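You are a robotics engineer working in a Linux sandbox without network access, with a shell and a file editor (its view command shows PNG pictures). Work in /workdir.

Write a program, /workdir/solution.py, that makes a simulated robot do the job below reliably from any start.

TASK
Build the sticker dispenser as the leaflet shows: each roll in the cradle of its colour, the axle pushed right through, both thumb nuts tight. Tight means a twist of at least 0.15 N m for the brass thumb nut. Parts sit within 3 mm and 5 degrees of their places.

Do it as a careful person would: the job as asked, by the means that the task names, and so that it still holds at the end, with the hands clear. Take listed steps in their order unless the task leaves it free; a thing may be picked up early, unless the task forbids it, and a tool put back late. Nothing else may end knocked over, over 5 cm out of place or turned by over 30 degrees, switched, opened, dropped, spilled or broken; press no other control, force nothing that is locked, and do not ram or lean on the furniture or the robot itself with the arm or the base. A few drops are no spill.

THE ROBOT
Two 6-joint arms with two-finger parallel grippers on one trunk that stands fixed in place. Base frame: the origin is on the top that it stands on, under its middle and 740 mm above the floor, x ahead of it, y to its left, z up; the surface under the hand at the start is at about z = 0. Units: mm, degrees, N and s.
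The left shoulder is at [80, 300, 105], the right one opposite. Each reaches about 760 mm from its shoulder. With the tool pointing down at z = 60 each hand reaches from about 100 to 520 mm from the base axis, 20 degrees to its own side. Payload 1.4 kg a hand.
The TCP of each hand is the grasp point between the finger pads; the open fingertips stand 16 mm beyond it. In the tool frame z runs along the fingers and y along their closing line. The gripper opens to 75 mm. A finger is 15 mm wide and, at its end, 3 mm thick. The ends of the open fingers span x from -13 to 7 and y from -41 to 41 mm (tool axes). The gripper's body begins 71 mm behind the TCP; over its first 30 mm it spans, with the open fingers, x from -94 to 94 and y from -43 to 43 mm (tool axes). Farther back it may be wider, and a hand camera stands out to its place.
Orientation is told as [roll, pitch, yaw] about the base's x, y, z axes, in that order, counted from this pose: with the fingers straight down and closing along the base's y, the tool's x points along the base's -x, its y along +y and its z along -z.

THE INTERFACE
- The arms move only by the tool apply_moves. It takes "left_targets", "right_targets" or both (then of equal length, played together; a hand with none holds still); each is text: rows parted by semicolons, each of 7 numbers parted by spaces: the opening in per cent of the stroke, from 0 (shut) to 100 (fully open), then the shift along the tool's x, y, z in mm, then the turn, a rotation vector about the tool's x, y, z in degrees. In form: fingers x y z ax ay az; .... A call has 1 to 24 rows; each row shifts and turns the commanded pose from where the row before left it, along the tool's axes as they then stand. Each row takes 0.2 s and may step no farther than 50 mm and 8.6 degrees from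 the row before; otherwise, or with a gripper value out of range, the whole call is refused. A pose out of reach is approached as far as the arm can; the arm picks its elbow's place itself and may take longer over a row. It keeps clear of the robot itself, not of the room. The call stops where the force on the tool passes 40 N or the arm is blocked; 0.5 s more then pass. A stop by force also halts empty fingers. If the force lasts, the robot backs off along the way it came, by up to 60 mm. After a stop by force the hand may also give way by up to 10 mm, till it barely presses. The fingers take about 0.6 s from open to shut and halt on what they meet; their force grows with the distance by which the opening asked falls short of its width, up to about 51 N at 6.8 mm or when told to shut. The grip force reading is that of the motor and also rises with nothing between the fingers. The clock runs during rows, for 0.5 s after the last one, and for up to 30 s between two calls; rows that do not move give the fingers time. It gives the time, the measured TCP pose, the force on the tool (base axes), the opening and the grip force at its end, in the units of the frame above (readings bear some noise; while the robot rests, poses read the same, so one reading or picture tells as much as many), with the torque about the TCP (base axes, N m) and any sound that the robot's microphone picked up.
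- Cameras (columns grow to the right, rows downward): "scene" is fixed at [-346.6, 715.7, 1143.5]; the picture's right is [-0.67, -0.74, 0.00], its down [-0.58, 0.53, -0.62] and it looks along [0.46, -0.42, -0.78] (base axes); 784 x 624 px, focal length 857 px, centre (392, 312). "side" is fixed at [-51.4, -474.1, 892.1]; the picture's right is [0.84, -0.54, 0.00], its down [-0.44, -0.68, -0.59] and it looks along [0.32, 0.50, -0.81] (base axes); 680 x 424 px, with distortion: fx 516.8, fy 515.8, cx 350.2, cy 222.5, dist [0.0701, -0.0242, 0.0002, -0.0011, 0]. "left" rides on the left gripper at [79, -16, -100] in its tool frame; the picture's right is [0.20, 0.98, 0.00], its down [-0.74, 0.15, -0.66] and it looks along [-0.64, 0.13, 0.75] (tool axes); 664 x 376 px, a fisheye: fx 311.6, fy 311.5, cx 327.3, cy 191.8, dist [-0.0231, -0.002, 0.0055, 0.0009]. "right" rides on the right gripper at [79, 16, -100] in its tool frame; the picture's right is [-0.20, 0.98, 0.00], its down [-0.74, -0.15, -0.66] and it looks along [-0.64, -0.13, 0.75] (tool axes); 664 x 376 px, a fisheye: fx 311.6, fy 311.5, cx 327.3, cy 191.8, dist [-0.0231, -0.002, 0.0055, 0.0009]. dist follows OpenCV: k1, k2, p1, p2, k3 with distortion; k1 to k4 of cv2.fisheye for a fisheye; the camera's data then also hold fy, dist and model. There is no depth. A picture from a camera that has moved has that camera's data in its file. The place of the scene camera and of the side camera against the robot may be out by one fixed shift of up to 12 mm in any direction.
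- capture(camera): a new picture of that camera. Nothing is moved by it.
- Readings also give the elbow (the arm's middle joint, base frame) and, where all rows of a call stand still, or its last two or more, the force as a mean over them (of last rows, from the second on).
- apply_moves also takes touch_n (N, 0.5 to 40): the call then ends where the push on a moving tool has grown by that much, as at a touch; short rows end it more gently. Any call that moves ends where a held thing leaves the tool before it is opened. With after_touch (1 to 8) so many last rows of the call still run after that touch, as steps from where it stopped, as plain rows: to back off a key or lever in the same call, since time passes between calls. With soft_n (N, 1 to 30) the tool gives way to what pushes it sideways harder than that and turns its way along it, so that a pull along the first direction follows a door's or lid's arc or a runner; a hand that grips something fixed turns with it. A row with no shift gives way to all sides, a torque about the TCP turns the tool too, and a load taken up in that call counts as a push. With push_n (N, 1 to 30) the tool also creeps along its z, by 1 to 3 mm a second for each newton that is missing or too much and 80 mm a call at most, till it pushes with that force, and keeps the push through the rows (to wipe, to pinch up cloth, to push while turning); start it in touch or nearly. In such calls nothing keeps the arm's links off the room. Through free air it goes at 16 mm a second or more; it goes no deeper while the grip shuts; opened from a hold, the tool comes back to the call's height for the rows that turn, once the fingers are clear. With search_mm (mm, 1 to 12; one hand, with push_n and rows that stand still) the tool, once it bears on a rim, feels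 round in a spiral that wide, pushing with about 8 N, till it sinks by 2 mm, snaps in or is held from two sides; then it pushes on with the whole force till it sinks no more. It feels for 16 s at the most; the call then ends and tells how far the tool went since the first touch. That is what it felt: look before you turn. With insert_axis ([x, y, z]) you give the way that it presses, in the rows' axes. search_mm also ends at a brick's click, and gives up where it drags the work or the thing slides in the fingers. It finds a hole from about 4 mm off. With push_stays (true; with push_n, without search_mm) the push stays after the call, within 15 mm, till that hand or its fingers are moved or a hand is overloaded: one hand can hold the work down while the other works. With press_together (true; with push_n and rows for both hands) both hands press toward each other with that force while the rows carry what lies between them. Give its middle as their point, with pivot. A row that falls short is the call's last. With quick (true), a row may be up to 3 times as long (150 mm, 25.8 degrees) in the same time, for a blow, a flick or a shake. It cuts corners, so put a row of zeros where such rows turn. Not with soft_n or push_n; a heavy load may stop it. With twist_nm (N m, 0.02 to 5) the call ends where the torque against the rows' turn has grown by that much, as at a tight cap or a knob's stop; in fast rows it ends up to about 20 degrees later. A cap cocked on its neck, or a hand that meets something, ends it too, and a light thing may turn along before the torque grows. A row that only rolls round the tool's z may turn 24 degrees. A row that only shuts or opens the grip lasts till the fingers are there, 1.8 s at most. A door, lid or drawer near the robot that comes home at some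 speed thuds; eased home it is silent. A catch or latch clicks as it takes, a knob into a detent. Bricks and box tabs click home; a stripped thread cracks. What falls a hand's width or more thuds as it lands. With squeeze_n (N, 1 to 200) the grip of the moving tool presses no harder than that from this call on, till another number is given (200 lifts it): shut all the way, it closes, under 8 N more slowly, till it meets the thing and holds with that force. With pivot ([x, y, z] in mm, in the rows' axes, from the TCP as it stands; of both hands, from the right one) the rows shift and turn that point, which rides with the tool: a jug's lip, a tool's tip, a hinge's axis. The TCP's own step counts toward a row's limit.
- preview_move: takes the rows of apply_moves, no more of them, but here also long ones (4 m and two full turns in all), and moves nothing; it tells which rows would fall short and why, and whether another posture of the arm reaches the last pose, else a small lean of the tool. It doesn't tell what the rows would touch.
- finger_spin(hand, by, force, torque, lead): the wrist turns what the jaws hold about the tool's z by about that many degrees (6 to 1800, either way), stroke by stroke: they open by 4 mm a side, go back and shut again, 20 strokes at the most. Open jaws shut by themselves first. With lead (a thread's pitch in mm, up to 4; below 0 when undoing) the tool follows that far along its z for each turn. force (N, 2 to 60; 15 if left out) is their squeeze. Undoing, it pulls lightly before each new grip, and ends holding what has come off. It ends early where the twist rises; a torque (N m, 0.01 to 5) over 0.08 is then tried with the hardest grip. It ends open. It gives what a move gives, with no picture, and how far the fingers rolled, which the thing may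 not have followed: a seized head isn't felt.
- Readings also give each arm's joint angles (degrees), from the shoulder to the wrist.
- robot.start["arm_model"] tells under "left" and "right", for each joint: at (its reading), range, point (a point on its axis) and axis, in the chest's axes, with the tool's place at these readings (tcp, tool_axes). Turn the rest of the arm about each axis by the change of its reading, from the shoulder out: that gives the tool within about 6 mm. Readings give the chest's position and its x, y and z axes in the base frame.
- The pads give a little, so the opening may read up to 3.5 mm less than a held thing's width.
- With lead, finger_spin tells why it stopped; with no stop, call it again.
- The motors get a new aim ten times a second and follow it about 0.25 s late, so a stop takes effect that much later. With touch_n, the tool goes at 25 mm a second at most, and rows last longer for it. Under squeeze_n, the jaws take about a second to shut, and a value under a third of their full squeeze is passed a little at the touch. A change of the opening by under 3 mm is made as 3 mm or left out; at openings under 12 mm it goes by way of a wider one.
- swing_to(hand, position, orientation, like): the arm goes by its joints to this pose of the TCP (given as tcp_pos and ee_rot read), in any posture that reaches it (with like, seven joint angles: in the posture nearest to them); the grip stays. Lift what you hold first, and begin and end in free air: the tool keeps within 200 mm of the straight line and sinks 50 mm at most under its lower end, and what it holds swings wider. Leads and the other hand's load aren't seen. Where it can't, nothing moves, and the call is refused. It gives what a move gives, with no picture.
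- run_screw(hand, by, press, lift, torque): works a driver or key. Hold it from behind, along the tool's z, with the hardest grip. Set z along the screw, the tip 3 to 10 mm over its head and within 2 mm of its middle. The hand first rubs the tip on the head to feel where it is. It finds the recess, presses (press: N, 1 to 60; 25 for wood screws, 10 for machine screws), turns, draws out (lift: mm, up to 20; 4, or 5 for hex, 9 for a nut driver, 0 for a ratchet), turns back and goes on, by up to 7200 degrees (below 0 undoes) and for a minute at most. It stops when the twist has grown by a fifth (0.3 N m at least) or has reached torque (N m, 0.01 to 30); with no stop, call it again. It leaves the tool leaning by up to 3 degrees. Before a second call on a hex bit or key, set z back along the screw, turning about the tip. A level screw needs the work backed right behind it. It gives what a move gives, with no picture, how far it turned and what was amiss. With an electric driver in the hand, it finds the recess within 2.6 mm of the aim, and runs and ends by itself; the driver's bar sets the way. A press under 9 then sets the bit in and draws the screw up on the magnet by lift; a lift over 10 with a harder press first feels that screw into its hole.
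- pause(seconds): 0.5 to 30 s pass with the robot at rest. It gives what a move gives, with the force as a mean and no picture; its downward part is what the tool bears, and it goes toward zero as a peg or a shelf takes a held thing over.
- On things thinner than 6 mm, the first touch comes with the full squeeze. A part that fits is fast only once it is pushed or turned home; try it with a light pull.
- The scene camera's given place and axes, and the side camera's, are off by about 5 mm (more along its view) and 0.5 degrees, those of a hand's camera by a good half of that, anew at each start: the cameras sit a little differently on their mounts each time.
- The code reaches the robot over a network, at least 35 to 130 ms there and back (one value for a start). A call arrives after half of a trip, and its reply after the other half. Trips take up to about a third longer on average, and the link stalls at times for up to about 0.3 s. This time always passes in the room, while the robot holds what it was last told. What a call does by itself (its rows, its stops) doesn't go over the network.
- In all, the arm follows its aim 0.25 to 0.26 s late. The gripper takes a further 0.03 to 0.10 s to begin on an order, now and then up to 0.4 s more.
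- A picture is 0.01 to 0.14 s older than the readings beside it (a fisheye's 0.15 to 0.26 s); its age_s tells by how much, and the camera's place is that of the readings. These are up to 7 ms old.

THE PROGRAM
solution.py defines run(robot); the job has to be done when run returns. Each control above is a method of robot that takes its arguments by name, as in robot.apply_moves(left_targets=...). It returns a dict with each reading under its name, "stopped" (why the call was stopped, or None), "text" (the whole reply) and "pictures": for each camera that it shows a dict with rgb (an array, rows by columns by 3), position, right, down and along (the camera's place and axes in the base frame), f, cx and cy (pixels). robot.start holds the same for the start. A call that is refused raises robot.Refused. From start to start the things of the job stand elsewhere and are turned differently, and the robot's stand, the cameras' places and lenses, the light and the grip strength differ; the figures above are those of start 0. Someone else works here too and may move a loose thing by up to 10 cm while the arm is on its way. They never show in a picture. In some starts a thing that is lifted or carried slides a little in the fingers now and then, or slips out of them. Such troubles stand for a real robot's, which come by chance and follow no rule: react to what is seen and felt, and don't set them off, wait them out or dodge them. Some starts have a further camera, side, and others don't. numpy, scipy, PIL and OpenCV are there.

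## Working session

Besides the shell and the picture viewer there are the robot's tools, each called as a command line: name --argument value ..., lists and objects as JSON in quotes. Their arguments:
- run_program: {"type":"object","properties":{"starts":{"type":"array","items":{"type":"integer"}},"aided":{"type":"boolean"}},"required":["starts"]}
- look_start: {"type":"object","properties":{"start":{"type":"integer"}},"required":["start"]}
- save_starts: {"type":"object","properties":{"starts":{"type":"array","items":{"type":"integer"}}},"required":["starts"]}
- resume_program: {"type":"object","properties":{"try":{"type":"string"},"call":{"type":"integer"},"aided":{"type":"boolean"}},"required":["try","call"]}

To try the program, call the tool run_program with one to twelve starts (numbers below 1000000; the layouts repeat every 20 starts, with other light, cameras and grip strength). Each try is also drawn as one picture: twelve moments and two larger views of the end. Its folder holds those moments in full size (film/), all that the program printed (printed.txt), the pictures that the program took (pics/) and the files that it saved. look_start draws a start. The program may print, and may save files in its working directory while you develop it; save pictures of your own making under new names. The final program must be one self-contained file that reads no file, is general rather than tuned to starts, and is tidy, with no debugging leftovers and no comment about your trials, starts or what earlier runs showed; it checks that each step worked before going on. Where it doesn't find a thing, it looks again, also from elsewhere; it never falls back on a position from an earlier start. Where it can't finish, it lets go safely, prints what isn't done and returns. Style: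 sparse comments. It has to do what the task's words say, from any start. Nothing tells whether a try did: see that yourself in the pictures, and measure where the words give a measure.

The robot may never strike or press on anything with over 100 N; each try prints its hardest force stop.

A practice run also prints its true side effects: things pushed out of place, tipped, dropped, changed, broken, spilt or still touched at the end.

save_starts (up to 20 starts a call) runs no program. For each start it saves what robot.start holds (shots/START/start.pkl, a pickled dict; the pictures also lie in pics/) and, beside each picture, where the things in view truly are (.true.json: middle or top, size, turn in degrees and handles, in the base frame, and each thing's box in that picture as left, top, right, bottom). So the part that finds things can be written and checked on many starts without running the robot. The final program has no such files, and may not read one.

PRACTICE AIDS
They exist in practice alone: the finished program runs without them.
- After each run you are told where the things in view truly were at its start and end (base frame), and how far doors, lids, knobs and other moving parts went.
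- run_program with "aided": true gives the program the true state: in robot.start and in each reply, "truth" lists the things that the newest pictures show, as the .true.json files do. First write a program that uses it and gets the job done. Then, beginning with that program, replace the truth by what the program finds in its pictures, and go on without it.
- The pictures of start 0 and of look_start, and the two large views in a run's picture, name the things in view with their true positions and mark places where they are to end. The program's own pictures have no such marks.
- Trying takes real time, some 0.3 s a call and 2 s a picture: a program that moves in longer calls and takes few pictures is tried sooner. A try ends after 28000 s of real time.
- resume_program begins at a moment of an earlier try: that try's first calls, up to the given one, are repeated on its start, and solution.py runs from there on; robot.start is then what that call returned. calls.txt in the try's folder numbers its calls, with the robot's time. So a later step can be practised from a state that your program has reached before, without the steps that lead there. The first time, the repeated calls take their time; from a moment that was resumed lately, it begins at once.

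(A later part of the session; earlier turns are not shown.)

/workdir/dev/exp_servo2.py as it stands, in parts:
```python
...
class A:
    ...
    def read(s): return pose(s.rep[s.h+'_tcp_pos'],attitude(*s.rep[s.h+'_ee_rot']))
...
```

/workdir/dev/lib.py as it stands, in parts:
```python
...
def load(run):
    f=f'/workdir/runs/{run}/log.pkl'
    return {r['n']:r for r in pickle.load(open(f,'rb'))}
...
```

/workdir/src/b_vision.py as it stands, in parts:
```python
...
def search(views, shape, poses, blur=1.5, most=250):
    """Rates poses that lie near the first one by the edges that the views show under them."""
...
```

View /workdir/runs/026_start64/film.png

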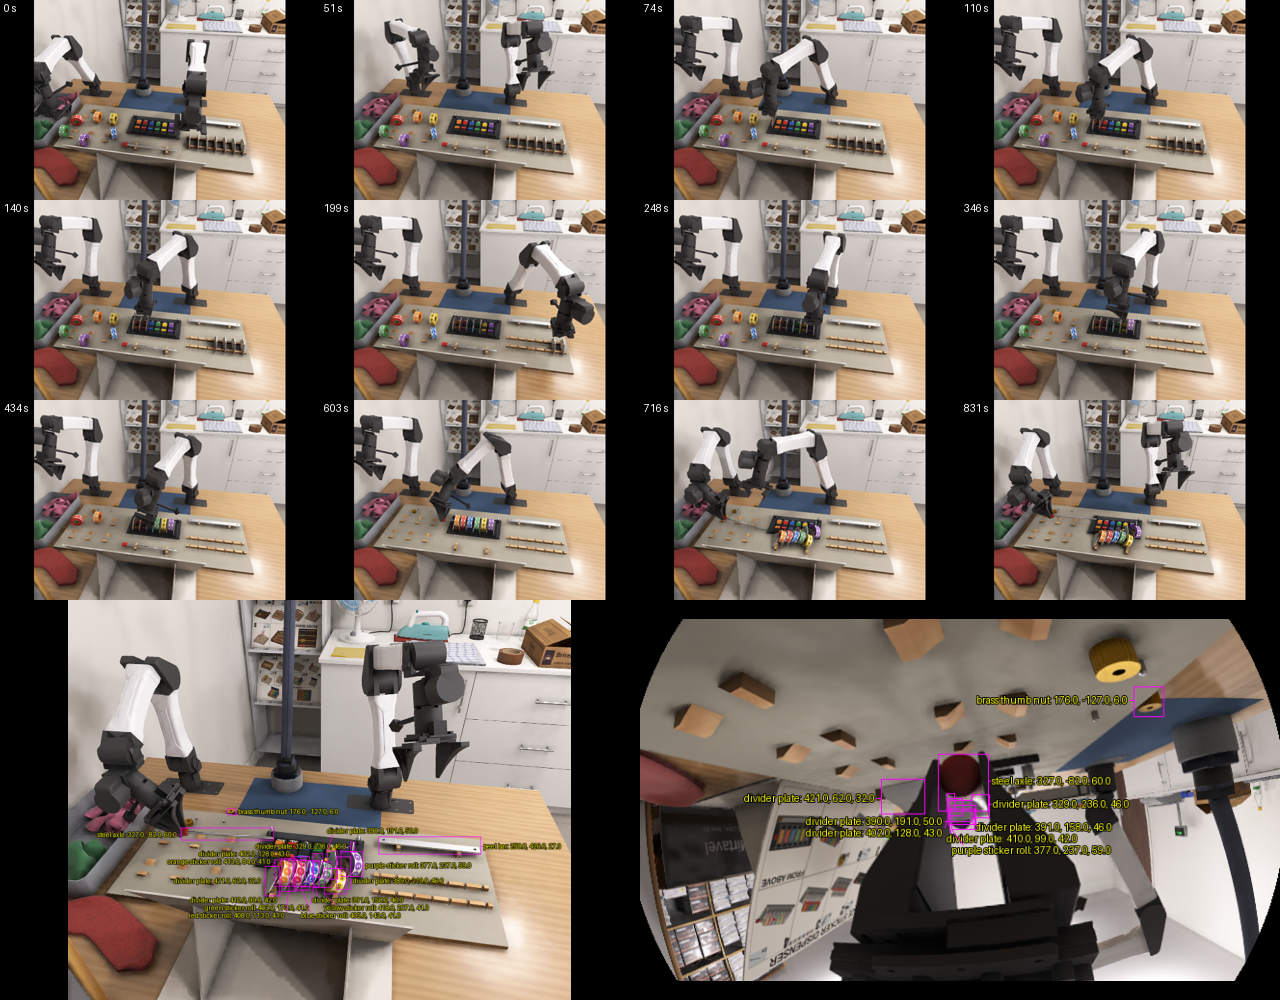

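```bash
cd /workdir; awk '/PLAN axle/{f=1} f' runs/026_start63/printed.txt | grep -vE "shake|LOOSEN" | head -150 | cut -c1-150 | tail -95
```

```text
    line err [-1.1 -1.1 -1.5 -0.3  0.   0.2] F [-1.5, 1.0, -2.8]
[670] pic 116 right kit 0.58/343 [-0.52  0.87 -0.16 -0.13  0.01  0.12] 
  refit axle ok 0.79 n41 [-0.9  2.8 57.8] off 2.2 mm 0.3 deg
  [676] travel right [-20. -20.  95.  80.   0.   0.] err [-1.1  1.   0.7  0.1 -0.3 -0. ]
[681] pic 117 left kit 0.57/506 [ 0.67  0.01  0.31 -0.04 -0.17  0.09] 
[685] pic 118 left kit 0.78/567 [-0.87 -0.87 -0.38  0.02  0.15 -0.17] 
  gauge plate 1 ok 0.84/69 [-0.5  2.3 -0.1 -6.4 -0.  -0.1]
  gauge plate 2 ok 0.82/77 [-0.6  2.3 -0.1 -6.2 -0.  -0. ]
  gauge plate 3 ok 0.86/159 [-0.7  0.1 -0.1 -0.5 -0.2 -0.1]
  gauge plate 4 ok 0.84/125 [-0.3  2.2 -0.1 -6.  -0.  -0.1]
  gauge plate 5 ok 0.74/139 [-0.7  0.1  0.1 -0.4 -0.   0. ]
  gauge plate 6 ok 0.76/113 [-0.7  0.3 -0.1 -0.7 -0.  -0.1]
  gauge plate 7 ok 0.78/180 [-0.4  2.3 -0.  -6.1 -0.  -0. ]
  gauge axle ok 0.68/68 [-0.9  3.5 -0.8  0.   0.   0.3]
  gauge purple roll ok 0.71/89 [-0.4 -0.3  0.2  0.8 -0.  -0.8]
  gauge yellow roll ok 0.81/111 [ 0.7  0.7  0.4  0.3 -0.   0. ]
  gauge green roll ok 0.79/82 [-0.4  1.5  0.1 -0.1 -0.  -0.1]
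  gauge blue roll ok 0.84/119 [ 0.6  1.   0.3 -0.4 -0.   0.1]
  gauge red roll ok 0.82/106 [-0.7  1.4  0.2 -1.1 -0.   0.1]
  gauge orange roll ok 0.82/115 [-1.   1.6  0.1 -0.9 -0.  -0.1]
REVIEW wrong: ['plate 1', 'plate 2', 'plate 4', 'plate 7']
PINCH plate 1
  [692] travel left [-46.  37.  62.  79.  -3.  51.] err [ 1.1  1.3  0.9 -0.2 -0.2  0. ]
[692] pic 119 left kit 0.57/376 [ 1.01  0.56  0.57 -0.13 -0.12  0.23] 
    line err [-1.1 -0.5 -0.4  0.  -0.1  0.3] F [0.8, 1.2, 1.6]
[694] pic 120 left kit 0.52/314 [ 0.26  1.31 -0.01  0.02  0.06 -0.13] 
    line err [-0.5  0.   1.4  0.1 -0.   0. ] F [0.0, 0.2, 1.1]
    opening 0 -> 2.1 20.9
    opening 22 -> 22.1 0.0
    line err [-0.4  0.1 -2.9  0.1  0.   0. ] F [-6.2, 5.3, -4.3]
[705] pic 121 left kit 0.80/647 [-0.89 -2.   -0.45 -0.05 -0.15 -0.02] 
[710] pic 122 left kit 0.75/572 [-0.53 -0.26 -0.12  0.14  0.2   0.02] 
  gauge plate 1 ok 0.78/124 [-0.4  0.1  0.  -0.3 -0.  -0.2]
  gauge plate 2 ok 0.82/115 [-0.6  0.1 -0.  -0.3  0.   0. ]
  gauge plate 3 ok 0.77/139 [-0.9  0.4 -0.  -1.1 -0.1 -0.1]
  gauge plate 4 ok 0.81/138 [-0.5  0.2  0.1 -0.3 -0.  -0.1]
  gauge plate 5 ok 0.85/110 [-0.8  0.1 -0.  -0.2 -0.  -0. ]
  gauge plate 6 ok 0.85/113 [-0.6  0.3 -0.  -0.8 -0.  -0.2]
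  gauge plate 7 ok 0.72/67 [-0.7 -1.5 -0.1  3.9 -0.1  0.1]
  gauge axle FAILED 0.26/29 [-0. -0. -0.  0.  0. -0.]
  refit axle FAILED 0.22 n31
  gauge purple roll ok 0.78/81 [-0.2 -0.7  0.2  0.6 -0.  -0.6]
  gauge yellow roll ok 0.84/104 [ 0.4  0.8  0.2  0.3 -0.   0.1]
  gauge green roll ok 0.80/111 [-0.7  1.7  0.1  0.1 -0.  -0.1]
  gauge blue roll ok 0.81/112 [ 0.7  1.   0.2 -0.4 -0.   0. ]
  gauge red roll ok 0.84/102 [-0.6  1.8  0.3 -0.4 -0.   0.1]
  gauge orange roll ok 0.80/89 [-1.   1.5 -0.2 -0.7 -0.  -0.6]
REVIEW wrong: ['plate 7', 'axle']
PINCH plate 7
  [716] travel left [-21.  10. 101.  68.  -3.  25.] err [ 1.6  1.3 -3.2  0.3  0.1 -0.4]
[716] pic 123 left kit 0.51/283 [ 1.   -0.21  0.65 -0.16 -0.21  0.12] 
    line err [ 0.   1.2 -0.6  0.3  0.4 -0.1] F [-0.3, 0.3, 1.1]
[721] pic 124 left kit 0.67/350 [-0.04  0.08 -0.37  0.05  0.08  0.04] 
    line err [-1.4 -0.3  0.1  0.1  0.  -0.1] F [0.5, 0.9, 1.9]
    opening 0 -> 2.1 21.2
    opening 22 -> 22.1 0.1
    line err [ 0.4 -0.2 -0.  -0.   0.1 -0.1] F [0.5, -0.5, -2.6]
[732] pic 125 left kit 0.51/455 [ 0.97  0.69  0.31 -0.01 -0.11  0.16] 
[737] pic 126 left kit 0.64/579 [-0.26 -0.62 -0.08  0.02  0.01 -0.13] 
  gauge plate 1 ok 0.81/130 [-0.4  0.1  0.  -0.1 -0.  -0.1]
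  gauge plate 2 ok 0.73/106 [-0.6 -0.1 -0.  -0.1 -0.  -0. ]
  gauge plate 3 ok 0.72/129 [-0.8  0.3 -0.  -0.8 -0.1 -0.1]
  gauge plate 4 ok 0.74/137 [-0.5  0.1 -0.  -0.2 -0.  -0.2]
  gauge plate 5 ok 0.87/112 [-0.6  0.2 -0.  -0.3  0.   0.1]
  gauge plate 6 ok 0.90/117 [-0.7  0.4 -0.  -0.7 -0.1 -0.1]
  gauge plate 7 ok 0.78/117 [-0.7 -0.1 -0.1 -0.1 -0.1  0.1]
  gauge axle FAILED 0.25/27 [-0.  0. -0.  0.  0. -0.]
Traceback (most recent call last):
  File "solution.py", line 2218, in run
    _run(robot)
    ~~~~^^^^^^^
  File "solution.py", line 2070, in run
    job.work()
    ~~~~~~~~^^
  File "solution.py", line 2041, in work
    self.put_right(checked)
    ~~~~~~~~~~~~~~^^^^^^^^^
  File "solution.py", line 2028, in put_right
    self.review(parts)
    ~~~~~~~~~~~^^^^^^^
  File "solution.py", line 2175, in _rev
    _review(self, parts); print('REVIEW wrong:', [p.name for p in parts if not p.home()]); truth(self, 'review')
    ~~~~~~~^^^^^^^^^^^^^
  File "solution.py", line 2022, in review
    if not (self.gauge(part, views) or locked or self.refit(part, views)):
                                                 ~~~~~~~~~~^^^^^^^^^^^^^
  File "solution.py", line 2091, in g
    r = f(self, *a, **k)
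  File "solution.py", line 1527, in refit
    frame = pose(T[:3, 3])
                 ~^^^^^^^
TypeError: 'NoneType' object is not subscriptable
kit [279.91  88.02   0.  ]
real 1180s cpu 110s pics 126
                                                                                                                                                      
```

```bash
cd /workdir; awk '/PLAN axle/{f=1} f' runs/026_start75/printed.txt | grep -vE "shake|LOOSEN" | head -150 | cut -c1-150
```

```text
PLAN axle right cost 5.1 final w 19.6 z [ 0.    0.5  -0.87] [ 0.    0.5  -0.87] 1.6s
  [468] travel left [ 20. -20.  95.  80.   0.   0.] err [-0.1  0.6 -0.1  0.7  0.2  0.4]
  [474] travel right [22. 21. 93. 53. 28. 60.] err [-0.5 -0.7  0.6 -0.  -0.2 -0.2]
[474] pic 81 right kit 0.53/150 [ 0.5  -0.24  0.22  0.02 -0.05 -0.14] 
  refit axle ok 0.40 n143 [129.9   2.   27.7] off 132.9 mm 0.1 deg
    line err [-1.6  0.4 -0.3  0.1  0.1  0.2] F [0.9, -2.4, 2.2]
    line err [-0.6 -0.6  0.4 -0.1 -0.   0. ] F [-0.9, -0.6, 2.0]
    opening 0 -> 18.9 57.0
    line err [-2.7 -2.3 -3.9 -0.7  0.8 -0.1] F [-0.3, -0.3, -3.3]
  [486] travel right [-17.  -5. 121.  74.  28. 105.] err [-1.1 -2.2 -1.9 -0.7 -0.1  0.3]
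[486] pic 82 right kit 0.69/428 [ 0.74 -0.41 -0.07 -0.17 -0.04  0.2 ] 
  held axle 0.58/80 v1 sure at [  -2.  -225.6    6.6   -1.3   -0.     0.6] hold [-105.5    0.6   73.6] chg [-5.5  8.2  0.4]
[494] pic 83 left kit 0.61/245 [ 0.38 -0.28  0.41  0.08 -0.07 -0.1 ] 
  watch True
[494] pic 84 right kit 0.66/401 [-0.25  0.02 -0.57  0.03  0.14  0.01] 
[494] pic 85 left kit 0.72/375 [-0.16 -0.09  0.19  0.12 -0.04 -0.03] 
  held axle 0.63/244 v2 sure at [  -3.4 -225.8   12.    -0.4    0.     1. ] hold [-108.     1.6   68.3] chg [-2.5 -5.2 -0.8]
    line err [-1.5 -1.6 -2.1 -0.2  0.2 -0. ] F [0.8, -0.1, 1.4]
[505] pic 86 right kit 0.60/413 [ 0.37 -0.24 -0.09 -0.09 -0.08  0.08] 
[505] pic 87 left kit 0.75/401 [-0.44 -0.04 -0.73  0.11  0.07 -0.03] 
  held axle 0.66/253 v2 sure at [   0.  -238.1   -0.6   -0.2   -0.     0.1] hold [-103.5    1.8   65.5] chg [ 4.5 -2.9 -0.1]
    line err [-0.5 -1.   0.1 -0.5 -0.2 -0.1] F [5.6, -3.3, 0.8]
[513] pic 88 right kit 0.57/332 [ 0.32 -0.05  0.04  0.01 -0.08  0.01] 
[513] pic 89 left kit 0.72/377 [-0.4  -0.02 -0.8   0.1   0.08 -0.03] 
  held axle 0.64/245 v2 sure at [   0.3 -232.4   -0.3   -0.1   -0.     0. ] hold [-103.5    1.7   65.4] chg [ 0.  -0.1 -0. ]
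  [521] travel left [ 20. -20.  95.  80.   0.   0.] err [ 1.  -0.7  1.1 -0.1 -0.2  0.1]
    line err [-0.9 -3.   0.  -0.2  0.  -0.2] F [1.7, -5.6, 0.8]
[523] pic 90 right kit 0.69/434 [-0.42 -0.74 -0.04 -0.05  0.04 -0.16] 
    line err [ -1.7 -32.4  -3.5  -8.7   0.2  -0.6] F [0.2, -13.9, 1.0]
[526] pic 91 right kit 0.74/407 [-0.15 -2.88  0.01 -0.57  0.03 -0.27] 
    line err [-2.  -2.  -2.7 -1.1  0.7  0.3] F [-3.2, 3.1, -3.3]
    line err [-1.7 -3.3 -2.5 -1.2  0.5  0.1] F [5.1, -3.5, 0.1]
[530] pic 92 right kit 0.71/345 [-0.32 -0.41 -0.06  0.13  0.08 -0.19] 
    line err [-2.3 -7.7 -2.  -2.3  0.5 -0.1] F [2.3, -3.4, 1.1]
[534] pic 93 right kit 0.59/324 [ 0.03 -0.94 -0.06 -0.05 -0.02 -0.16] 
    line err [-3.2 -4.  -4.9 -1.9  1.  -0. ] F [-3.2, 2.0, -3.6]
    line err [-0.9 -5.  -0.2 -1.3  0.  -0.4] F [1.0, -3.2, -0.8]
[539] pic 94 right kit 0.60/340 [-0.   -0.54 -0.04  0.03  0.04 -0.15] 
    line err [-2.1 -3.9 -4.6 -1.5  0.6  0.1] F [-3.2, 2.6, -3.4]
    line err [ 1.1 -4.4 -0.7 -1.7 -0.3  0. ] F [2.3, -2.0, -1.2]
[544] pic 95 right kit 0.58/329 [-0.02 -0.05  0.29  0.06 -0.01 -0.08] 
    line err [-1.1 -1.8 -0.2 -0.7 -0.1 -0.2] F [2.8, -1.5, -0.4]
[547] pic 96 right kit 0.53/365 [ 0.07 -0.08  0.12 -0.01 -0.03 -0.  ] 
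    line err [-0.2  0.9  0.3  0.4  0.1 -0.1] F [-3.1, -3.4, -0.1]
[551] pic 97 right kit 0.64/299 [-0.02  0.29  0.31  0.09 -0.04  0.01] 
    line err [ 0.1 -0.2  0.4  0.4  0.3 -0.3] F [-2.6, -3.5, -0.4]
[554] pic 98 right kit 0.55/317 [ 0.09 -0.03  0.12  0.06 -0.06 -0.04] 
    line err [ 1.  -2.1  1.9 -0.  -0.1 -0.5] F [-2.1, -4.4, 1.0]
[558] pic 99 right kit 0.58/343 [ 0.31 -0.45 -0.04 -0.05 -0.06  0.01] 
[558] pic 100 right kit 0.55/372 [ 0.07 -0.08 -0.01  0.01 -0.02  0.01] 
  held axle 0.00/0 v1 UNSURE at [  2.4 -16.3   1.7  -0.1  -0.   -0.5] hold [-103.5    1.7   65.4] chg [0. 0. 0.]
    line err [  0.6 -15.1  -0.3  -3.2   0.1  -1.7] F [-4.0, -7.8, 0.6]
[562] pic 101 right kit 0.61/333 [ 0.34 -0.9  -0.17 -0.16 -0.1  -0.08] 
  held axle 0.03/1 v1 UNSURE at [  4.8 -13.3  -7.6  -3.3  -0.   -1.8] hold [-103.5    1.7   65.4] chg [0. 0. 0.]
    line err [  0.7 -15.5  -0.6  -3.5   0.1  -1.8] F [0.0, -6.7, 3.1]
[565] pic 102 right kit 0.59/350 [ 0.2  -0.38  0.02 -0.03 -0.06 -0.06] 
  held axle 0.06/1 v1 UNSURE at [  5.  -13.3  -8.1  -3.5   0.   -1.9] hold [-103.5    1.7   65.4] chg [0. 0. 0.]
    line err [  0.8 -15.7  -0.7  -3.5   0.1  -1.9] F [-0.4, -6.6, 3.2]
    opening 32 -> 31.9 0.1
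    line err [ 1.   0.4 -1.5 -0.1  0.   0. ] F [0.0, 0.3, -3.3]
[572] pic 103 right kit 0.56/370 [-1.21  1.41 -0.19  0.02  0.11  0.33] 
  refit axle FAILED 0.00 n1
[581] pic 104 right kit 0.84/819 [ 0.55 -0.78 -0.66 -0.02  0.19 -0.09] 
[588] pic 105 right kit 0.66/441 [-1.83  1.61  0.19  0.03  0.    0.35] 
  study axle False 
  [600] travel right [-20. -20.  95.  80.   0.   0.] err [-0.7 -0.2  0.1 -0.2 -0.   0.1]
[606] pic 106 left kit 0.70/767 [ 0.99  0.35  0.13 -0.06 -0.12  0.18] 
  detect axle 0.00 [106] 5s
[617] pic 107 left kit 0.98/354 [-0.65 -0.78  0.08 -0.17 -0.1  -0.22] 
  detect axle 0.00 [106, 107] 5s
  [626] travel left [ 20. -20.  95.  80.   0.   0.] err [-1.  -0.7  2.2  0.3 -0.3 -0. ]
[631] pic 108 right kit 0.91/527 [ 0.37 -0.36 -0.68  0.04  0.    0.01] 
  detect axle 0.00 [106, 107, 108] 8s
[644] pic 109 right kit 0.64/684 [ 0.24 -0.01 -0.45 -0.15 -0.02  0.08] 
  detect axle 0.00 [107, 108, 109] 3s
  [652] travel right [-20. -20.  95.  80.   0.   0.] err [ 0.8 -0.4 -1.5  0.1  0.8 -0.2]
[657] pic 110 left kit 0.84/393 [ 0.24 -0.52 -0.01 -0.31  0.08  0.25] 
  detect axle 0.00 [108, 109, 110] 6s
[668] pic 111 left kit 0.64/652 [ 0.32 -0.11  0.   -0.03  0.09  0.13] 
  detect axle 0.00 [109, 110, 111] 6s
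  [678] travel left [ 20. -20.  95.  80.   0.   0.] err [-0.1  1.9 -2.6  0.5  0.8  0.3]
[686] pic 112 right kit 0.65/246 [ 0.19  0.5  -0.04  0.17 -0.01 -0.06] 
  detect axle 0.00 [108, 110, 112] 3s
  [697] travel right [-20. -20.  95.  80.   0.   0.] err [-0.1  0.2  1.4 -0.3 -0.3  0.1]
[704] pic 113 left kit 0.89/336 [ 0.39  0.49 -0.01 -0.16 -0.07  0.06] 
  detect axle 0.00 [110, 112, 113] 3s
  [713] travel left [ 20. -20.  95.  80.   0.   0.] err [-0.5 -0.1  0.6  0.1 -0.2 -0.2]
[716] pic 114 right kit 0.86/228 [-0.59 -0.99 -0.17 -0.08  0.14 -0.1 ] 
  detect axle 0.00 [108, 112, 114] 7s
[728] pic 115 right kit 0.54/174 [ 0.27  0.76  0.97  0.37 -0.16 -0.04] 
  detect axle 0.72 [109, 114, 115] [  75.  -436.2    9.4] y [-1. -0.  0.] z [ 0. -0.  1.] 4s
[739] pic 116 right kit 0.95/170 [-0.19  1.54 -0.28  0.15  0.2   0.21] 
[743] pic 117 right kit 0.93/182 [ 1.06  0.61 -0.76  0.01 -0.09  0.13] 
  study axle False 
  [751] travel right [-20. -20.  95.  80.   0.   0.] err [-0.6  0.4  0.   0.  -0.2  0. ]
[754] pic 118 left kit 0.93/277 [-0.11 -0.84  0.06  0.05  0.05 -0.17] 
  detect axle 0.00 [110, 113, 118] 2s
[760] pic 119 left kit 0.45/304 [ 0.51  0.5  -0.01  0.   -0.01 -0.14] 
  detect axle 0.00 [113, 118, 119] 0s
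  [765] travel left [ 20. -20.  95.  80.   0.   0.] err [ 1.5  0.5 -1.9 -0.3  0.5 -0.1]
[769] pic 120 right kit 0.67/480 [-0.04 -0.35 -0.16  0.06 -0.04 -0.05] 
  detect axle 0.30 [112, 114, 120] [ 186.9 -312.9    7.5] y [ 0.06  1.   -0.08] z [0.01 0.08 1.  ] 14s
[787] pic 121 right kit 0.58/428 [ 0.07  0.33 -0.22  0.03  0.03  0.1 ] 
  detect axle 0.49 [115, 120, 121] [  57.5 -443.9   19.2] y [-1.    0.01 -0.08] z [-0.08 -0.    1.  ] 15s
[806] pic 122 right kit 0.96/226 [-0.27 -0.76  0.08 -0.06  0.05 -0.08] 
[809] pic 123 right kit 0.72/163 [ 0.89  0.95  0.27  0.02 -0.12  0.27] 
  study axle False 
[816] pic 124 right kit 0.40/212 [0. 0. 0. 0. 0. 0.] NOT LOCATED
  detect axle 0.24 [120, 121, 124] [ 182.8 -321.8    9.2] y [-0.14  0.99  0.02] z [-0.   -0.02  1.  ] 18s
  [839] travel right [-20. -20.  95.  80.   0.   0.] err [ 0.3  1.9 -0.   0.4 -0.4  0.2]
[845] pic 125 left kit 0.90/557 [ 0.1  -0.13 -1.29  0.34  0.   -0.2 ] 
  detect axle 0.00 [118, 119, 125] 0s
[852] pic 126 left kit 0.29/124 [0. 0. 0. 0. 0. 0.] NOT LOCATED
  detect axle 0.00 [119, 125, 126] 0s
  [857] travel left [ 20. -20.  95.  80.   0.   0.] err [ 2.1  1.  -1.4 -0.1  0.6 -0.1]
[862] pic 127 right kit 0.85/498 [ 0.08 -0.18  0.16  0.    0.06 -0.09] 
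  detect axle 0.28 [113, 114, 127] [  52.1 -290.3   19. ] y [ 0.33 -0.94 -0.02] z [ 0.01 -0.02  1.  ] 12s
[878] pic 128 right kit 0.63/540 [ 0.06 -0.17 -0.53 -0.09 -0.02  0.04] 
  detect axle 0.00 [115, 127, 128] 4s
  [887] travel right [-20. -20.  95.  80.   0.   0.] err [-0.4  1.2  0.4 -0.2 -0.2 -0. ]
[890] pic 129 left kit 0.74/267 [ 0.39  0.56  0.27 -0.02 -0.03  0.2 ] 
  detect axle 0.00 [127, 128, 129] 6s
[901] pic 130 left kit 0.75/635 [ 0.   -0.65  0.   -0.08  0.04  0.14] 
  detect axle 0.00 [128, 129, 130] 14s
  [919] travel left [ 20. -20.  95.  80.   0.   0.] err [-1.2  1.2  1.4  0.5  0.1  0.6]
[929] pic 131 right kit 0.63/326 [-1.26  1.24 -0.18  0.01  0.05  0.26] 
  detect axle 0.00 [127, 129, 131] 4s
  [942] travel right [-20. -20.  95.  80.   0.   0.] err [ 0.5  0.1 -1.8  0.2  0.7 -0.1]
[950] pic 132 left kit 0.82/581 [ 0.27  0.56  0.32 -0.05  0.03  0.02] 
  detect axle 0.35 [129, 131, 132] [  83.7 -441.4    6.6] y [-1.   -0.08 -0.03] z [-0.03 -0.    1.  ] 8s
  [965] travel left [ 20. -20.  95.  80.   0.   0.] err [ 0.2 -0.2 -0.3  0.1  0.  -0.3]
[970] pic 133 right kit 0.94/134 [0.22 0.78 0.16 0.05 0.   0.15] 
[974] pic 134 right kit 0.96/187 [-0.16 -0.44  0.11 -0.08  0.04 -0.04] 
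  study axle True [  72.62 -436.03    9.34]
PLAN axle right cost 5.3 via [130.  -30.   27.5] w 19.6 z [-0.01 -0.17 -0.99] [-0.17  0.   -0.98] 0.9s
  [983] travel right [ -9.  44.  60.  74. -10.   5.] err [ 1.3  0.2  1.2  0.1 -0.6 -0.1]
[983] pic 135 right kit 1.00/39 [-0.76 -1.34 -0.36 -0.01  0.12 -0.18] 
  refit axle FAILED 0.29 n27
Trying again: the axle is not where it was.
    opening 36 -> 36.0 0.1
    line err [ 0.3  0.7  1.1  0.  -0.3  0.1] F [-8.6, -0.4, -3.3]
  [990] travel right [-20. -20.  95.  80.   0.   0.] err [-0.3  0.5  0.4 -0.3 -0.  -0. ]
[995] pic 136 right kit 1.00/150 [-0.12  0.56 -0.22  0.04  0.1   0.07] 
[1001] pic 137 right kit 0.67/474 [ 0.88  0.29  0.05 -0.09 -0.17  0.15] 
  study axle False 
[1009] pic 138 right kit 1.00/201 [-0.19 -0.56 -0.24 -0.01  0.04 -0.16] 
  detect axle 0.46 [138] [ 102.3 -444.1    7.1] y [-1.   -0.01 -0.02] z [-0.02  0.    1.  ] 6s
[1017] pic 139 right kit 1.00/171 [-0.54 -0.22  0.02  0.07  0.13 -0.14] 
[1020] pic 140 right kit 0.78/163 [-1.35 -0.7  -0.55  0.02  0.09 -0.06] 
  study axle True [  85.59 -443.49    9.95]
```

```bash
cd /workdir; cat dev/show.py | head -40; python dev/show.py 026_start75 89,91,93,100,102,103,104,105,106 0.75 3
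```

```text
# usage: show.py run n1,n2,.. [scale] [cols] [nomarks]
exec(open('/workdir/dev/lib.py').read())
L=load(sys.argv[1]); s=float(sys.argv[3]) if len(sys.argv)>3 else 1.2
cols=int(sys.argv[4]) if len(sys.argv)>4 else 2
mont([show(L[int(n)],s,marks=len(sys.argv)<6) for n in sys.argv[2].split(',')],cols,'/workdir/v/m.png',1)
```

View /workdir/v/m.png

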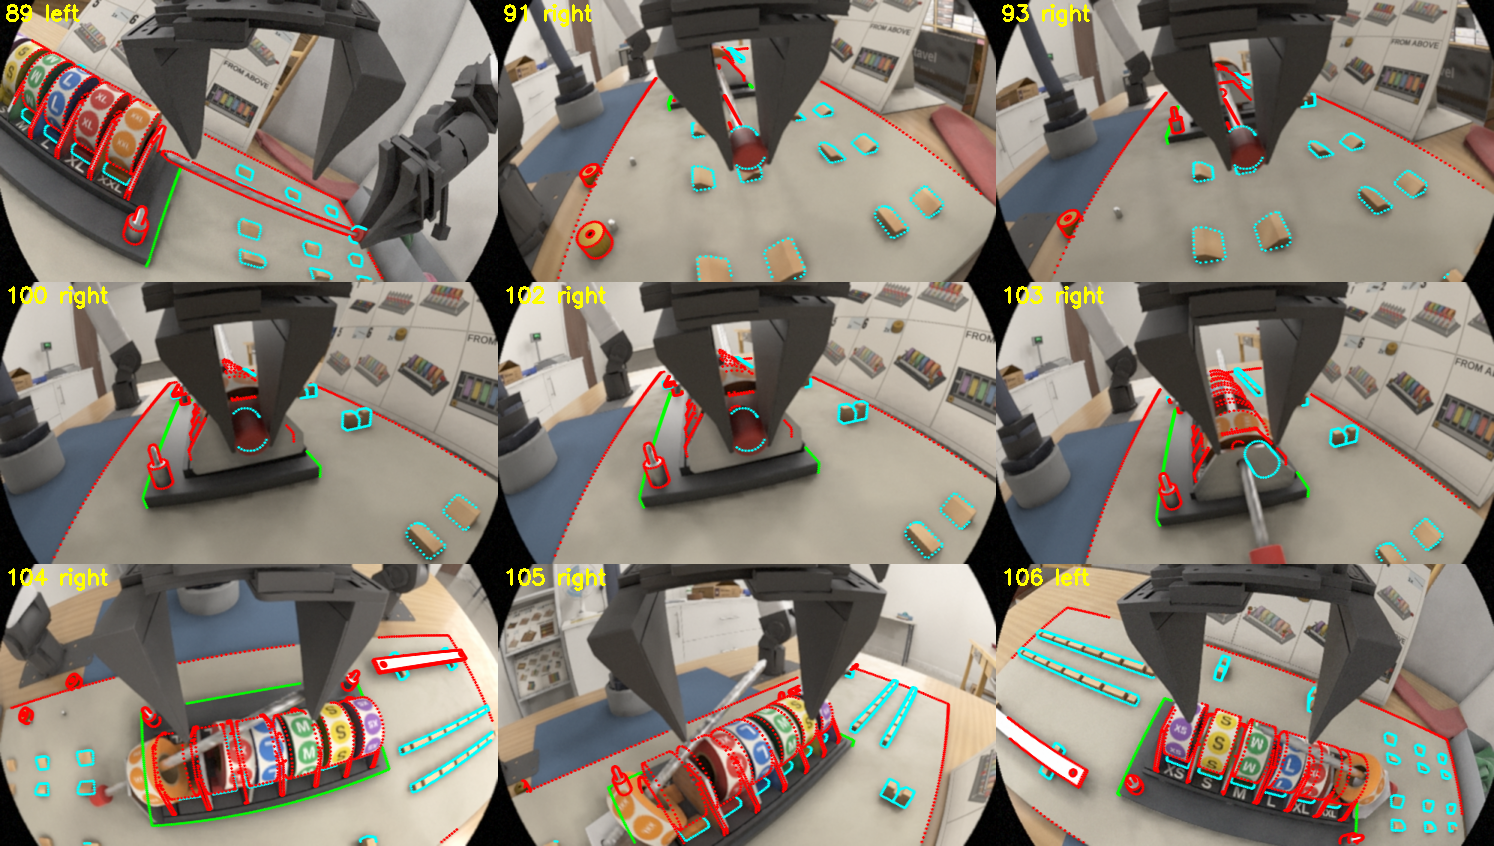

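```bash
cd /workdir; cat src/d_models.py | sed -n 1,75p; cat > dev/t_ax.py <<'E'
import re,sys,glob
for d in sorted(glob.glob('/workdir/runs/0*_start*')):
    if int(d.split('/')[-1][:3])<int(sys.argv[1]): continue
    try: L=open(d+'/printed.txt').read().split('\n')
    except: continue
    ix=[i for i,l in enumerate(L) if l.startswith('PLAN axle') and 'final' in l]
    for i in ix[:1]:
        out=[];on=False;last=''
        for l in L[i+1:i+200]:
            if l.startswith('PLAN') or 'opening 32' in l: break
            if 'held axle' in l and 'v2' in l: last=re.search(r'at \[(.*?)\]',l).group(1); out=[]
            m=re.search(r'line err \[(.*?)\]',l)
            if m: v=list(map(float,m.group(1).split())); out.append(f'{v[1]:.0f}/{v[3]:.0f}' if abs(v[1])>4.4 else '.')
        p=L[i].split()
        print(d.split('/')[-1],p[2],re.findall(r'\[(.*?)\]',L[i])[1].replace('  ',' '),'|',' '.join(last.split()),'|',' '.join(out))
E
python dev/t_ax.py 12 | cut -c1-200
```

```text
# ---------------------------------------------------------------- shapes
# Places are in the kit's frame: origin under the middle of the cradles, y along the axle, z up from the table.

BOARD_TOP, SLOT_FLOOR, WEDGE_TOP, AXLE_LEVEL, SHOULDER_TOP, STUD_TOP = 12.0, 22.0, 37.0, 57.5, 37.8, 51.8
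BOARD_X, BOARD_Y, BASE_X, BASE_Y = (-139.5, 178.5), (-439.5, 439.5), (-75.6, 49.5), (-129.6, 129.6)
SLOTS = 33.0 * np.arange(-3, 4)
CRADLES = dict(zip(('orange', 'red', 'blue', 'green', 'yellow', 'purple'), 33.0 * (np.arange(6) - 2.5)))
STUDS = np.array([(-62.0, -114.0), (-62.0, 114.0)])
RACK = [np.array([60.0, 176.0 + 39 * k, 36.0]) for k in range(7)]
AXLE_REST, BAR_REST = (130.0, 0.0, 27.5), (-80.0, 295.0, 26.6)
PEGS = [(-100.0, -260.0), (-100.0, -340.0)]
CHOCKS = list(itertools.product((-15.0, 95.0), (-215.0, -300.0, -385.0)))
KNUCKLE = -10.4


def on_base(place, within=0.0):
    return BASE_X[0] - within < place[0] < BASE_X[1] + within and abs(place[1]) < BASE_Y[1] + within


def mirrored(outline, middle=0.0):
    return [[(middle + s * x, z) for x, z in outline] for s in (1, -1)]


def build_base():
    """The base's lower edges are left out, since its shadow blurs them."""
    base = Shape().solid(box(BASE_X, BASE_Y, (BOARD_TOP, 21.6)), DARK, 2).solid(box((-46, 46), (-113, 113), (19, 29.6)))
    base.rows = [row for row in base.rows if base.corners[list(row[:2]), 2].max() > BOARD_TOP]
    for y in CRADLES.values():
        for outline in mirrored([(9.8, 29.85), (25.9, 30.1), (25.9, 36.9), (19.4, 36.8)]):
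            base.solid(prism(outline, (y - 11, y + 11)), VIVID, 2)
    for x, y in STUDS:
        base.solid(lathe((x, y, 0), Z, [(21.6, 7), (SHOULDER_TOP, 7)], 24), PLAIN, 1.5, True)
        base.solid(lathe((x, y, 0), Z, [(SHOULDER_TOP - 1, 3), (49.6, 3), (STUD_TOP, 2)], 16), PLAIN, 1)
    return base.done()


def build_board():
    board = Shape().solid(box(BOARD_X, BOARD_Y, (BOARD_TOP - 0.3, BOARD_TOP)), PLAIN, 6, hides=False)
    for x, y in CHOCKS:
        for outline in mirrored([(10, 12), (25.5, 12), (25.5, 19.3), (19.4, 18.5)], x):
            board.solid(prism(outline, (y - 10.8, y + 10.8)), VIVID, 3)
    for x in (35, 85):
        board.solid(box((x - 4.8, x + 4.8), (162, 424), (BOARD_TOP, 22)), VIVID, 3)
    for y in (-60, 80):
        for outline in mirrored([(0, 12), (16, 12), (16, 29.2), (5.3, 29.2), (0, 22)], 130):
            board.solid(prism(outline, (y - 4.85, y + 4.85)), VIVID, 2)
    for y in (220, 370):
        board.solid(box((-99.6, -60.4), (y - 4.5, y + 4.5), (BOARD_TOP, 24.2)), VIVID, 2)
    return board.done()


def build_surroundings():
    """The table and the board, both a little low so that fingers may skim them; pegs, leaflet, tray, wall and shelves."""
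    room = Shape().solid(box((-900, 900), (-1200, 1200), (-50, -3))).solid(box(BOARD_X, BOARD_Y, (-3, BOARD_TOP - 3)))
    for x, y in PEGS:
        room.solid(lathe((x, y, 0), Z, [(BOARD_TOP - 3, 2.3), (20, 2.3)], 8))
    room.solid(prism([(183, 0), (235, 290), (330, 290), (330, 0)], (-225, 225)))
    room.solid(box((-900, 900), (-790, -690), (0, 1200))).solid(box((400, 900), (-690, 700), (0, 1200)))
    return room.solid(box((-185, 200), (-680, -463), (0, 62))).done()


def build_plate():
    outline = sum(mirrored([(38, -24), (40, -20.6), (40, -8.3), (16, 24)]), [])
    plate = Shape().solid(prism(outline, (-1.5, 1.5)), PLAIN, 2, True)
    for s in (1, -1):
        plate.rim(ring((0, 1.5 * s, 11.5), Y, 4.9, 16), s * Y, PLAIN)
        for x, z, facing in ((16, 24, (0.45, 0, 0.9)), (40, -8.3, (0.95, 0, 0.3))):
            plate.rim(np.linspace((s * x, -0.7, z), (s * x, 0.7, z), 6), np.multiply(facing, (s, 1, 1)), PLAIN)
    return plate.done()


def build_roll():
    roll = Shape().solid(lathe((0, 0, 0), Y, [(-11, 27.85), (11, 27.85)], 48), PLAIN, 3, True)
016_start20 right  0.  0.5 -0.87 |  | .
016_start22 right -0.17 0.17 -0.97 | -0. -229.9 0.3 -0.2 -0. -0.1 | . . . . . . . . .
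016_start26 right  0.  0.17 -0.98 | 0.8 -230.8 -0.6 -0. 0. -0. | . . . . . . . . .
016_start28 left  0.49 -0.17 -0.85 |  | . . .
016_start32 left  0.49 -0.17 -0.85 |  | . . . .
016_start33 left  0.47 -0.34 -0.81 | -0.1 -229.8 0.4 -0.3 0. -0.1 | . . . . . . . . .
016_start35 right  0.  0.5 -0.87 |  | .
019_start40 right  0.  0.5 -0.87 | -0.2 -228.9 0.5 0.1 -0. 0.2 | . . . . . . . . .
019_start41 right  0.15 0.5 -0.85 | -0.2 -230.5 -0.1 -0.1 0. -0. | . . . . . . . . .
019_start42 right -0.17 0.17 -0.97 | 0.6 -230.1 0. -0.3 -0. 0. | . . . . . . . . .
019_start43 right  0.  0.64 -0.77 | 139.5 -28.8 34.3 24.1 0. -4.4 | 
019_start44 left  0.6 -0.34 -0.72 | -1.3 -229.5 1. 0.2 0. -0.2 | . . . . . . . . .
019_start45 left  0.47 -0.34 -0.81 |  | . . . . . . -6/-1 . -6/-1 . -6/-1 . -6/-1 . -6/-2 . . . . . . . . . . .
019_start46 right  0.  0.17 -0.98 | 0.2 -230.3 -0.2 -0.1 -0. 0.1 | . . . . . . . . .
019_start48 left  0.49 -0.17 -0.85 |  | . . . . . -7/-2 . -8/-1 . -7/-2 . -7/-2 . -7/-2 . . . . . -7/-2 . -8/-1 . -8/-2 . -8/-2 . -8/-2 . . . . -8/-2 . -8/-2 . -8/-2 . -8/-2 . -8/-2 . . . . . . . . . 
019_start52 left  0.49 -0.17 -0.85 | 0.3 -229.2 -0.2 0.2 0. -0.1 | . . . . . . . . . -5/-1 .
019_start53 left  0.47 -0.34 -0.81 | -0.9 -230.3 0.2 0.1 0. -0. | . . . . . . . . .
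019_start55 right  0.  0.5 -0.87 | 0.4 -230. -0.2 -0.1 -0. 0.2 | . . . . . . . . .
019_start56 right  0. 0. -1. | 0. -230.5 -0.3 0.1 0. -0. | . . . . . . . . .
020_start41 right  0.15 0.5 -0.85 | -0.3 -230.2 -0.1 -0.1 0. -0.2 | . . . . . . . . . .
022_start57 right -0.17 0.17 -0.97 | 0.3 -231.2 -0.1 0.2 0. 0.1 | . . . . . . . .
022_start58 right -0.17 0.  -0.98 | 0.3 -232.8 -0.6 -0.2 -0. -0.1 | . . . . . . . . . .
022_start59 right  0.  0.5 -0.87 | 0.1 -232.5 -0.5 -0. 0. 0.1 | . . . . . . . .
022_start60 right  0.  0.5 -0.87 | 0.1 -231.6 0.6 0. 0. 0.1 | . . . . . . . . . .
026_start61 right -0.15 0.5 -0.85 | 0.2 -232.2 -0.4 -0.1 -0. -0.1 | . . . . . . . . .
026_start63 right  0.  0.5 -0.87 | 0.8 -231.9 -0.6 -0.1 -0. -0. | . . . . . . . . .
026_start64 left  0.6 -0.34 -0.72 | -0.5 -229.4 0.5 0.1 0. -0.1 | . . . . . . . .
026_start65 left  0.47 -0.34 -0.81 | 0.3 -232. 0.1 0. -0. -0. | . . . . . . . .
026_start67 right -0.17 0.17 -0.97 | -0.1 -232.5 -0.2 -0.1 0. 0.1 | . . . . . . . . . .
026_start69 right -0.17 0.17 -0.97 | 0.2 -232.5 -0.2 -0.1 -0. -0.1 | . . . . . . . .
026_start70 right -0.16 0.34 -0.93 | 0.8 -232.4 -0.4 -0.1 -0. -0.2 | . . . . . . . . .
026_start71 right -0.16 0.34 -0.93 | 0.6 -232.1 -0.5 -0.1 0. -0. | . . . . . . . . . .
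026_start73 left  0.47 -0.34 -0.81 | -0.2 -232.2 -1.1 0.1 0. -0.1 | -5/-1 . -6/-1 . -5/-2 . -6/-1 . . . . . . . . . . .
026_start74 right -0.16 0.34 -0.93 | 0.2 -231.7 -0.6 -0.2 0. -0.1 | . . . . . . . . . .
026_start75 right  0.  0.5 -0.87 | 0.3 -232.4 -0.3 -0.1 -0. 0. | . -32/-9 . . -8/-2 . -5/-1 . . . . . . -15/-3 -16/-4 -16/-4
026_start80 right  0.  0.5 -0.87 | 0.1 -232.3 -0.3 -0.2 0. 0. | . . . . . . . . . .
```

```bash
cd /workdir; sed -n 75,118p src/d_models.py; python - <<'E'
exec(open('/workdir/dev/lib.py').read())
L=load('026_start75')
ims=[]
for n in (83,89,90,91):
    r=L[n]; im=r['rgb']; print(n,type(im),getattr(im,'shape',None))
E
python dev/show.py 026_start75 87,90,91,92 1.2 2 nomarks
```

```text
    roll = Shape().solid(lathe((0, 0, 0), Y, [(-11, 27.85), (11, 27.85)], 48), PLAIN, 3, True)
    for s in (1, -1):
        roll.rim(ring((0, 11 * s, 0), Y, 12.7, 20), s * Y, PLAIN)
        roll.paint(lathe((0, 11 * s, 0), Y, [(0, 17), (0, 24)], 16), s * Y)
    return roll.paint(ring((0, 0, 0), Y, 27.85), ring((0, 0, 0), Y, 1)).done()


def build_axle():
    axle = Shape().solid(lathe((0, 0, 0), Y, [(-103, 3.85), (116.5, 3.85), (123, 1.6)], 16), PLAIN, 2)
    axle.solid(lathe((0, 0, 0), Y, [(-122.3, 9.8), (-101.6, 9.8)], 32), VIVID, 1.5)
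    for y in (-118, -112, -106):
        axle.paint(ring((0, y, 0), Y, 9.8, 20), ring((0, 0, 0), Y, 1, 20))
    return axle.done()


def build_bar():
    bar = Shape().solid(box((-10, 10), (-126, 126), (-2.3, 2.3)), PLAIN, 2.5, True)
    for y, s in itertools.product((-114, 114), (1, -1)):
        bar.rim(ring((0, y, 2.3 * s), Z, 3.55, 20), s * Z, PLAIN)
    return bar.done()


def build_nut():
    nut = Shape().solid(lathe((0, 0, 0), Z, [(-6, 11), (6, 11)], 40), PLAIN, 1.5, True)
    for s in (1, -1):
        nut.rim(ring((0, 0, 6 * s), Z, 3, 12), s * Z, PLAIN)
        nut.paint(lathe((0, 0, 6 * s), Z, [(0, 6), (0, 9)], 12), s * Z)
    return nut.paint(ring((0, 0, 0), Z, 11, 24), ring((0, 0, 0), Z, 1, 24)).done()


def build_finger(way, near):
    """A finger whose pad lies in y = 0; the one on the camera's side has a thicker root."""
    tip = [(6.2, 0, 15.3), (-4.6, 0, 15.3), (6.2, 2.9, 15.3), (-4.6, 2, 15.3), (-18.5, 0.3, 1.4)]
    middle = [(6, 0.6, KNUCKLE), (-27.5, 0.6, KNUCKLE), (6, 7.5, KNUCKLE), (-27.5, 5, KNUCKLE)]
    root = [(8.9, 3.8, -56), (-69, 3.8, -56), (8.9, 26.2, -62) if near else (8.9, 21.6, -53.4), (-69, 15, -56)]
    finger = Shape().solid(np.array(tip + middle) * [1, way, 1], DARK, 1).solid(np.array(middle + root) * [1, way, 1], DARK, 1.5)
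    return finger.solid(box((-60, 10), (2 * way, 24 * way), (-75, -60 if near else -55))).done()


BASE, BOARD, ROOM = build_base(), build_board(), build_surroundings()
PALM = Shape().solid(box((-94, 10), (-46, 46), (-101, -68))).solid(lathe((-44, 0, 0), Z, [(-190, 36), (-101, 36)], 10)).done()
HEEL = Shape().solid(prism([(-27.5, KNUCKLE), (-92, -52.5), (-92, -70), (-55, -52.5)], (0, 18))).done()
CAMERA_BODY = Shape().solid(prism([(0, -101), (0, -125), (80, -135), (104, -108), (88, -86), (55, -90)], (-40, 40))).done()
PLATE, ROLL, AXLE, BAR, NUT = build_plate(), build_roll(), build_axle(), build_bar(), build_nut()
83 <class 'numpy.ndarray'> (415692,)
89 <class 'numpy.ndarray'> (413215,)
90 <class 'numpy.ndarray'> (333157,)
91 <class 'numpy.ndarray'> (345339,)
```

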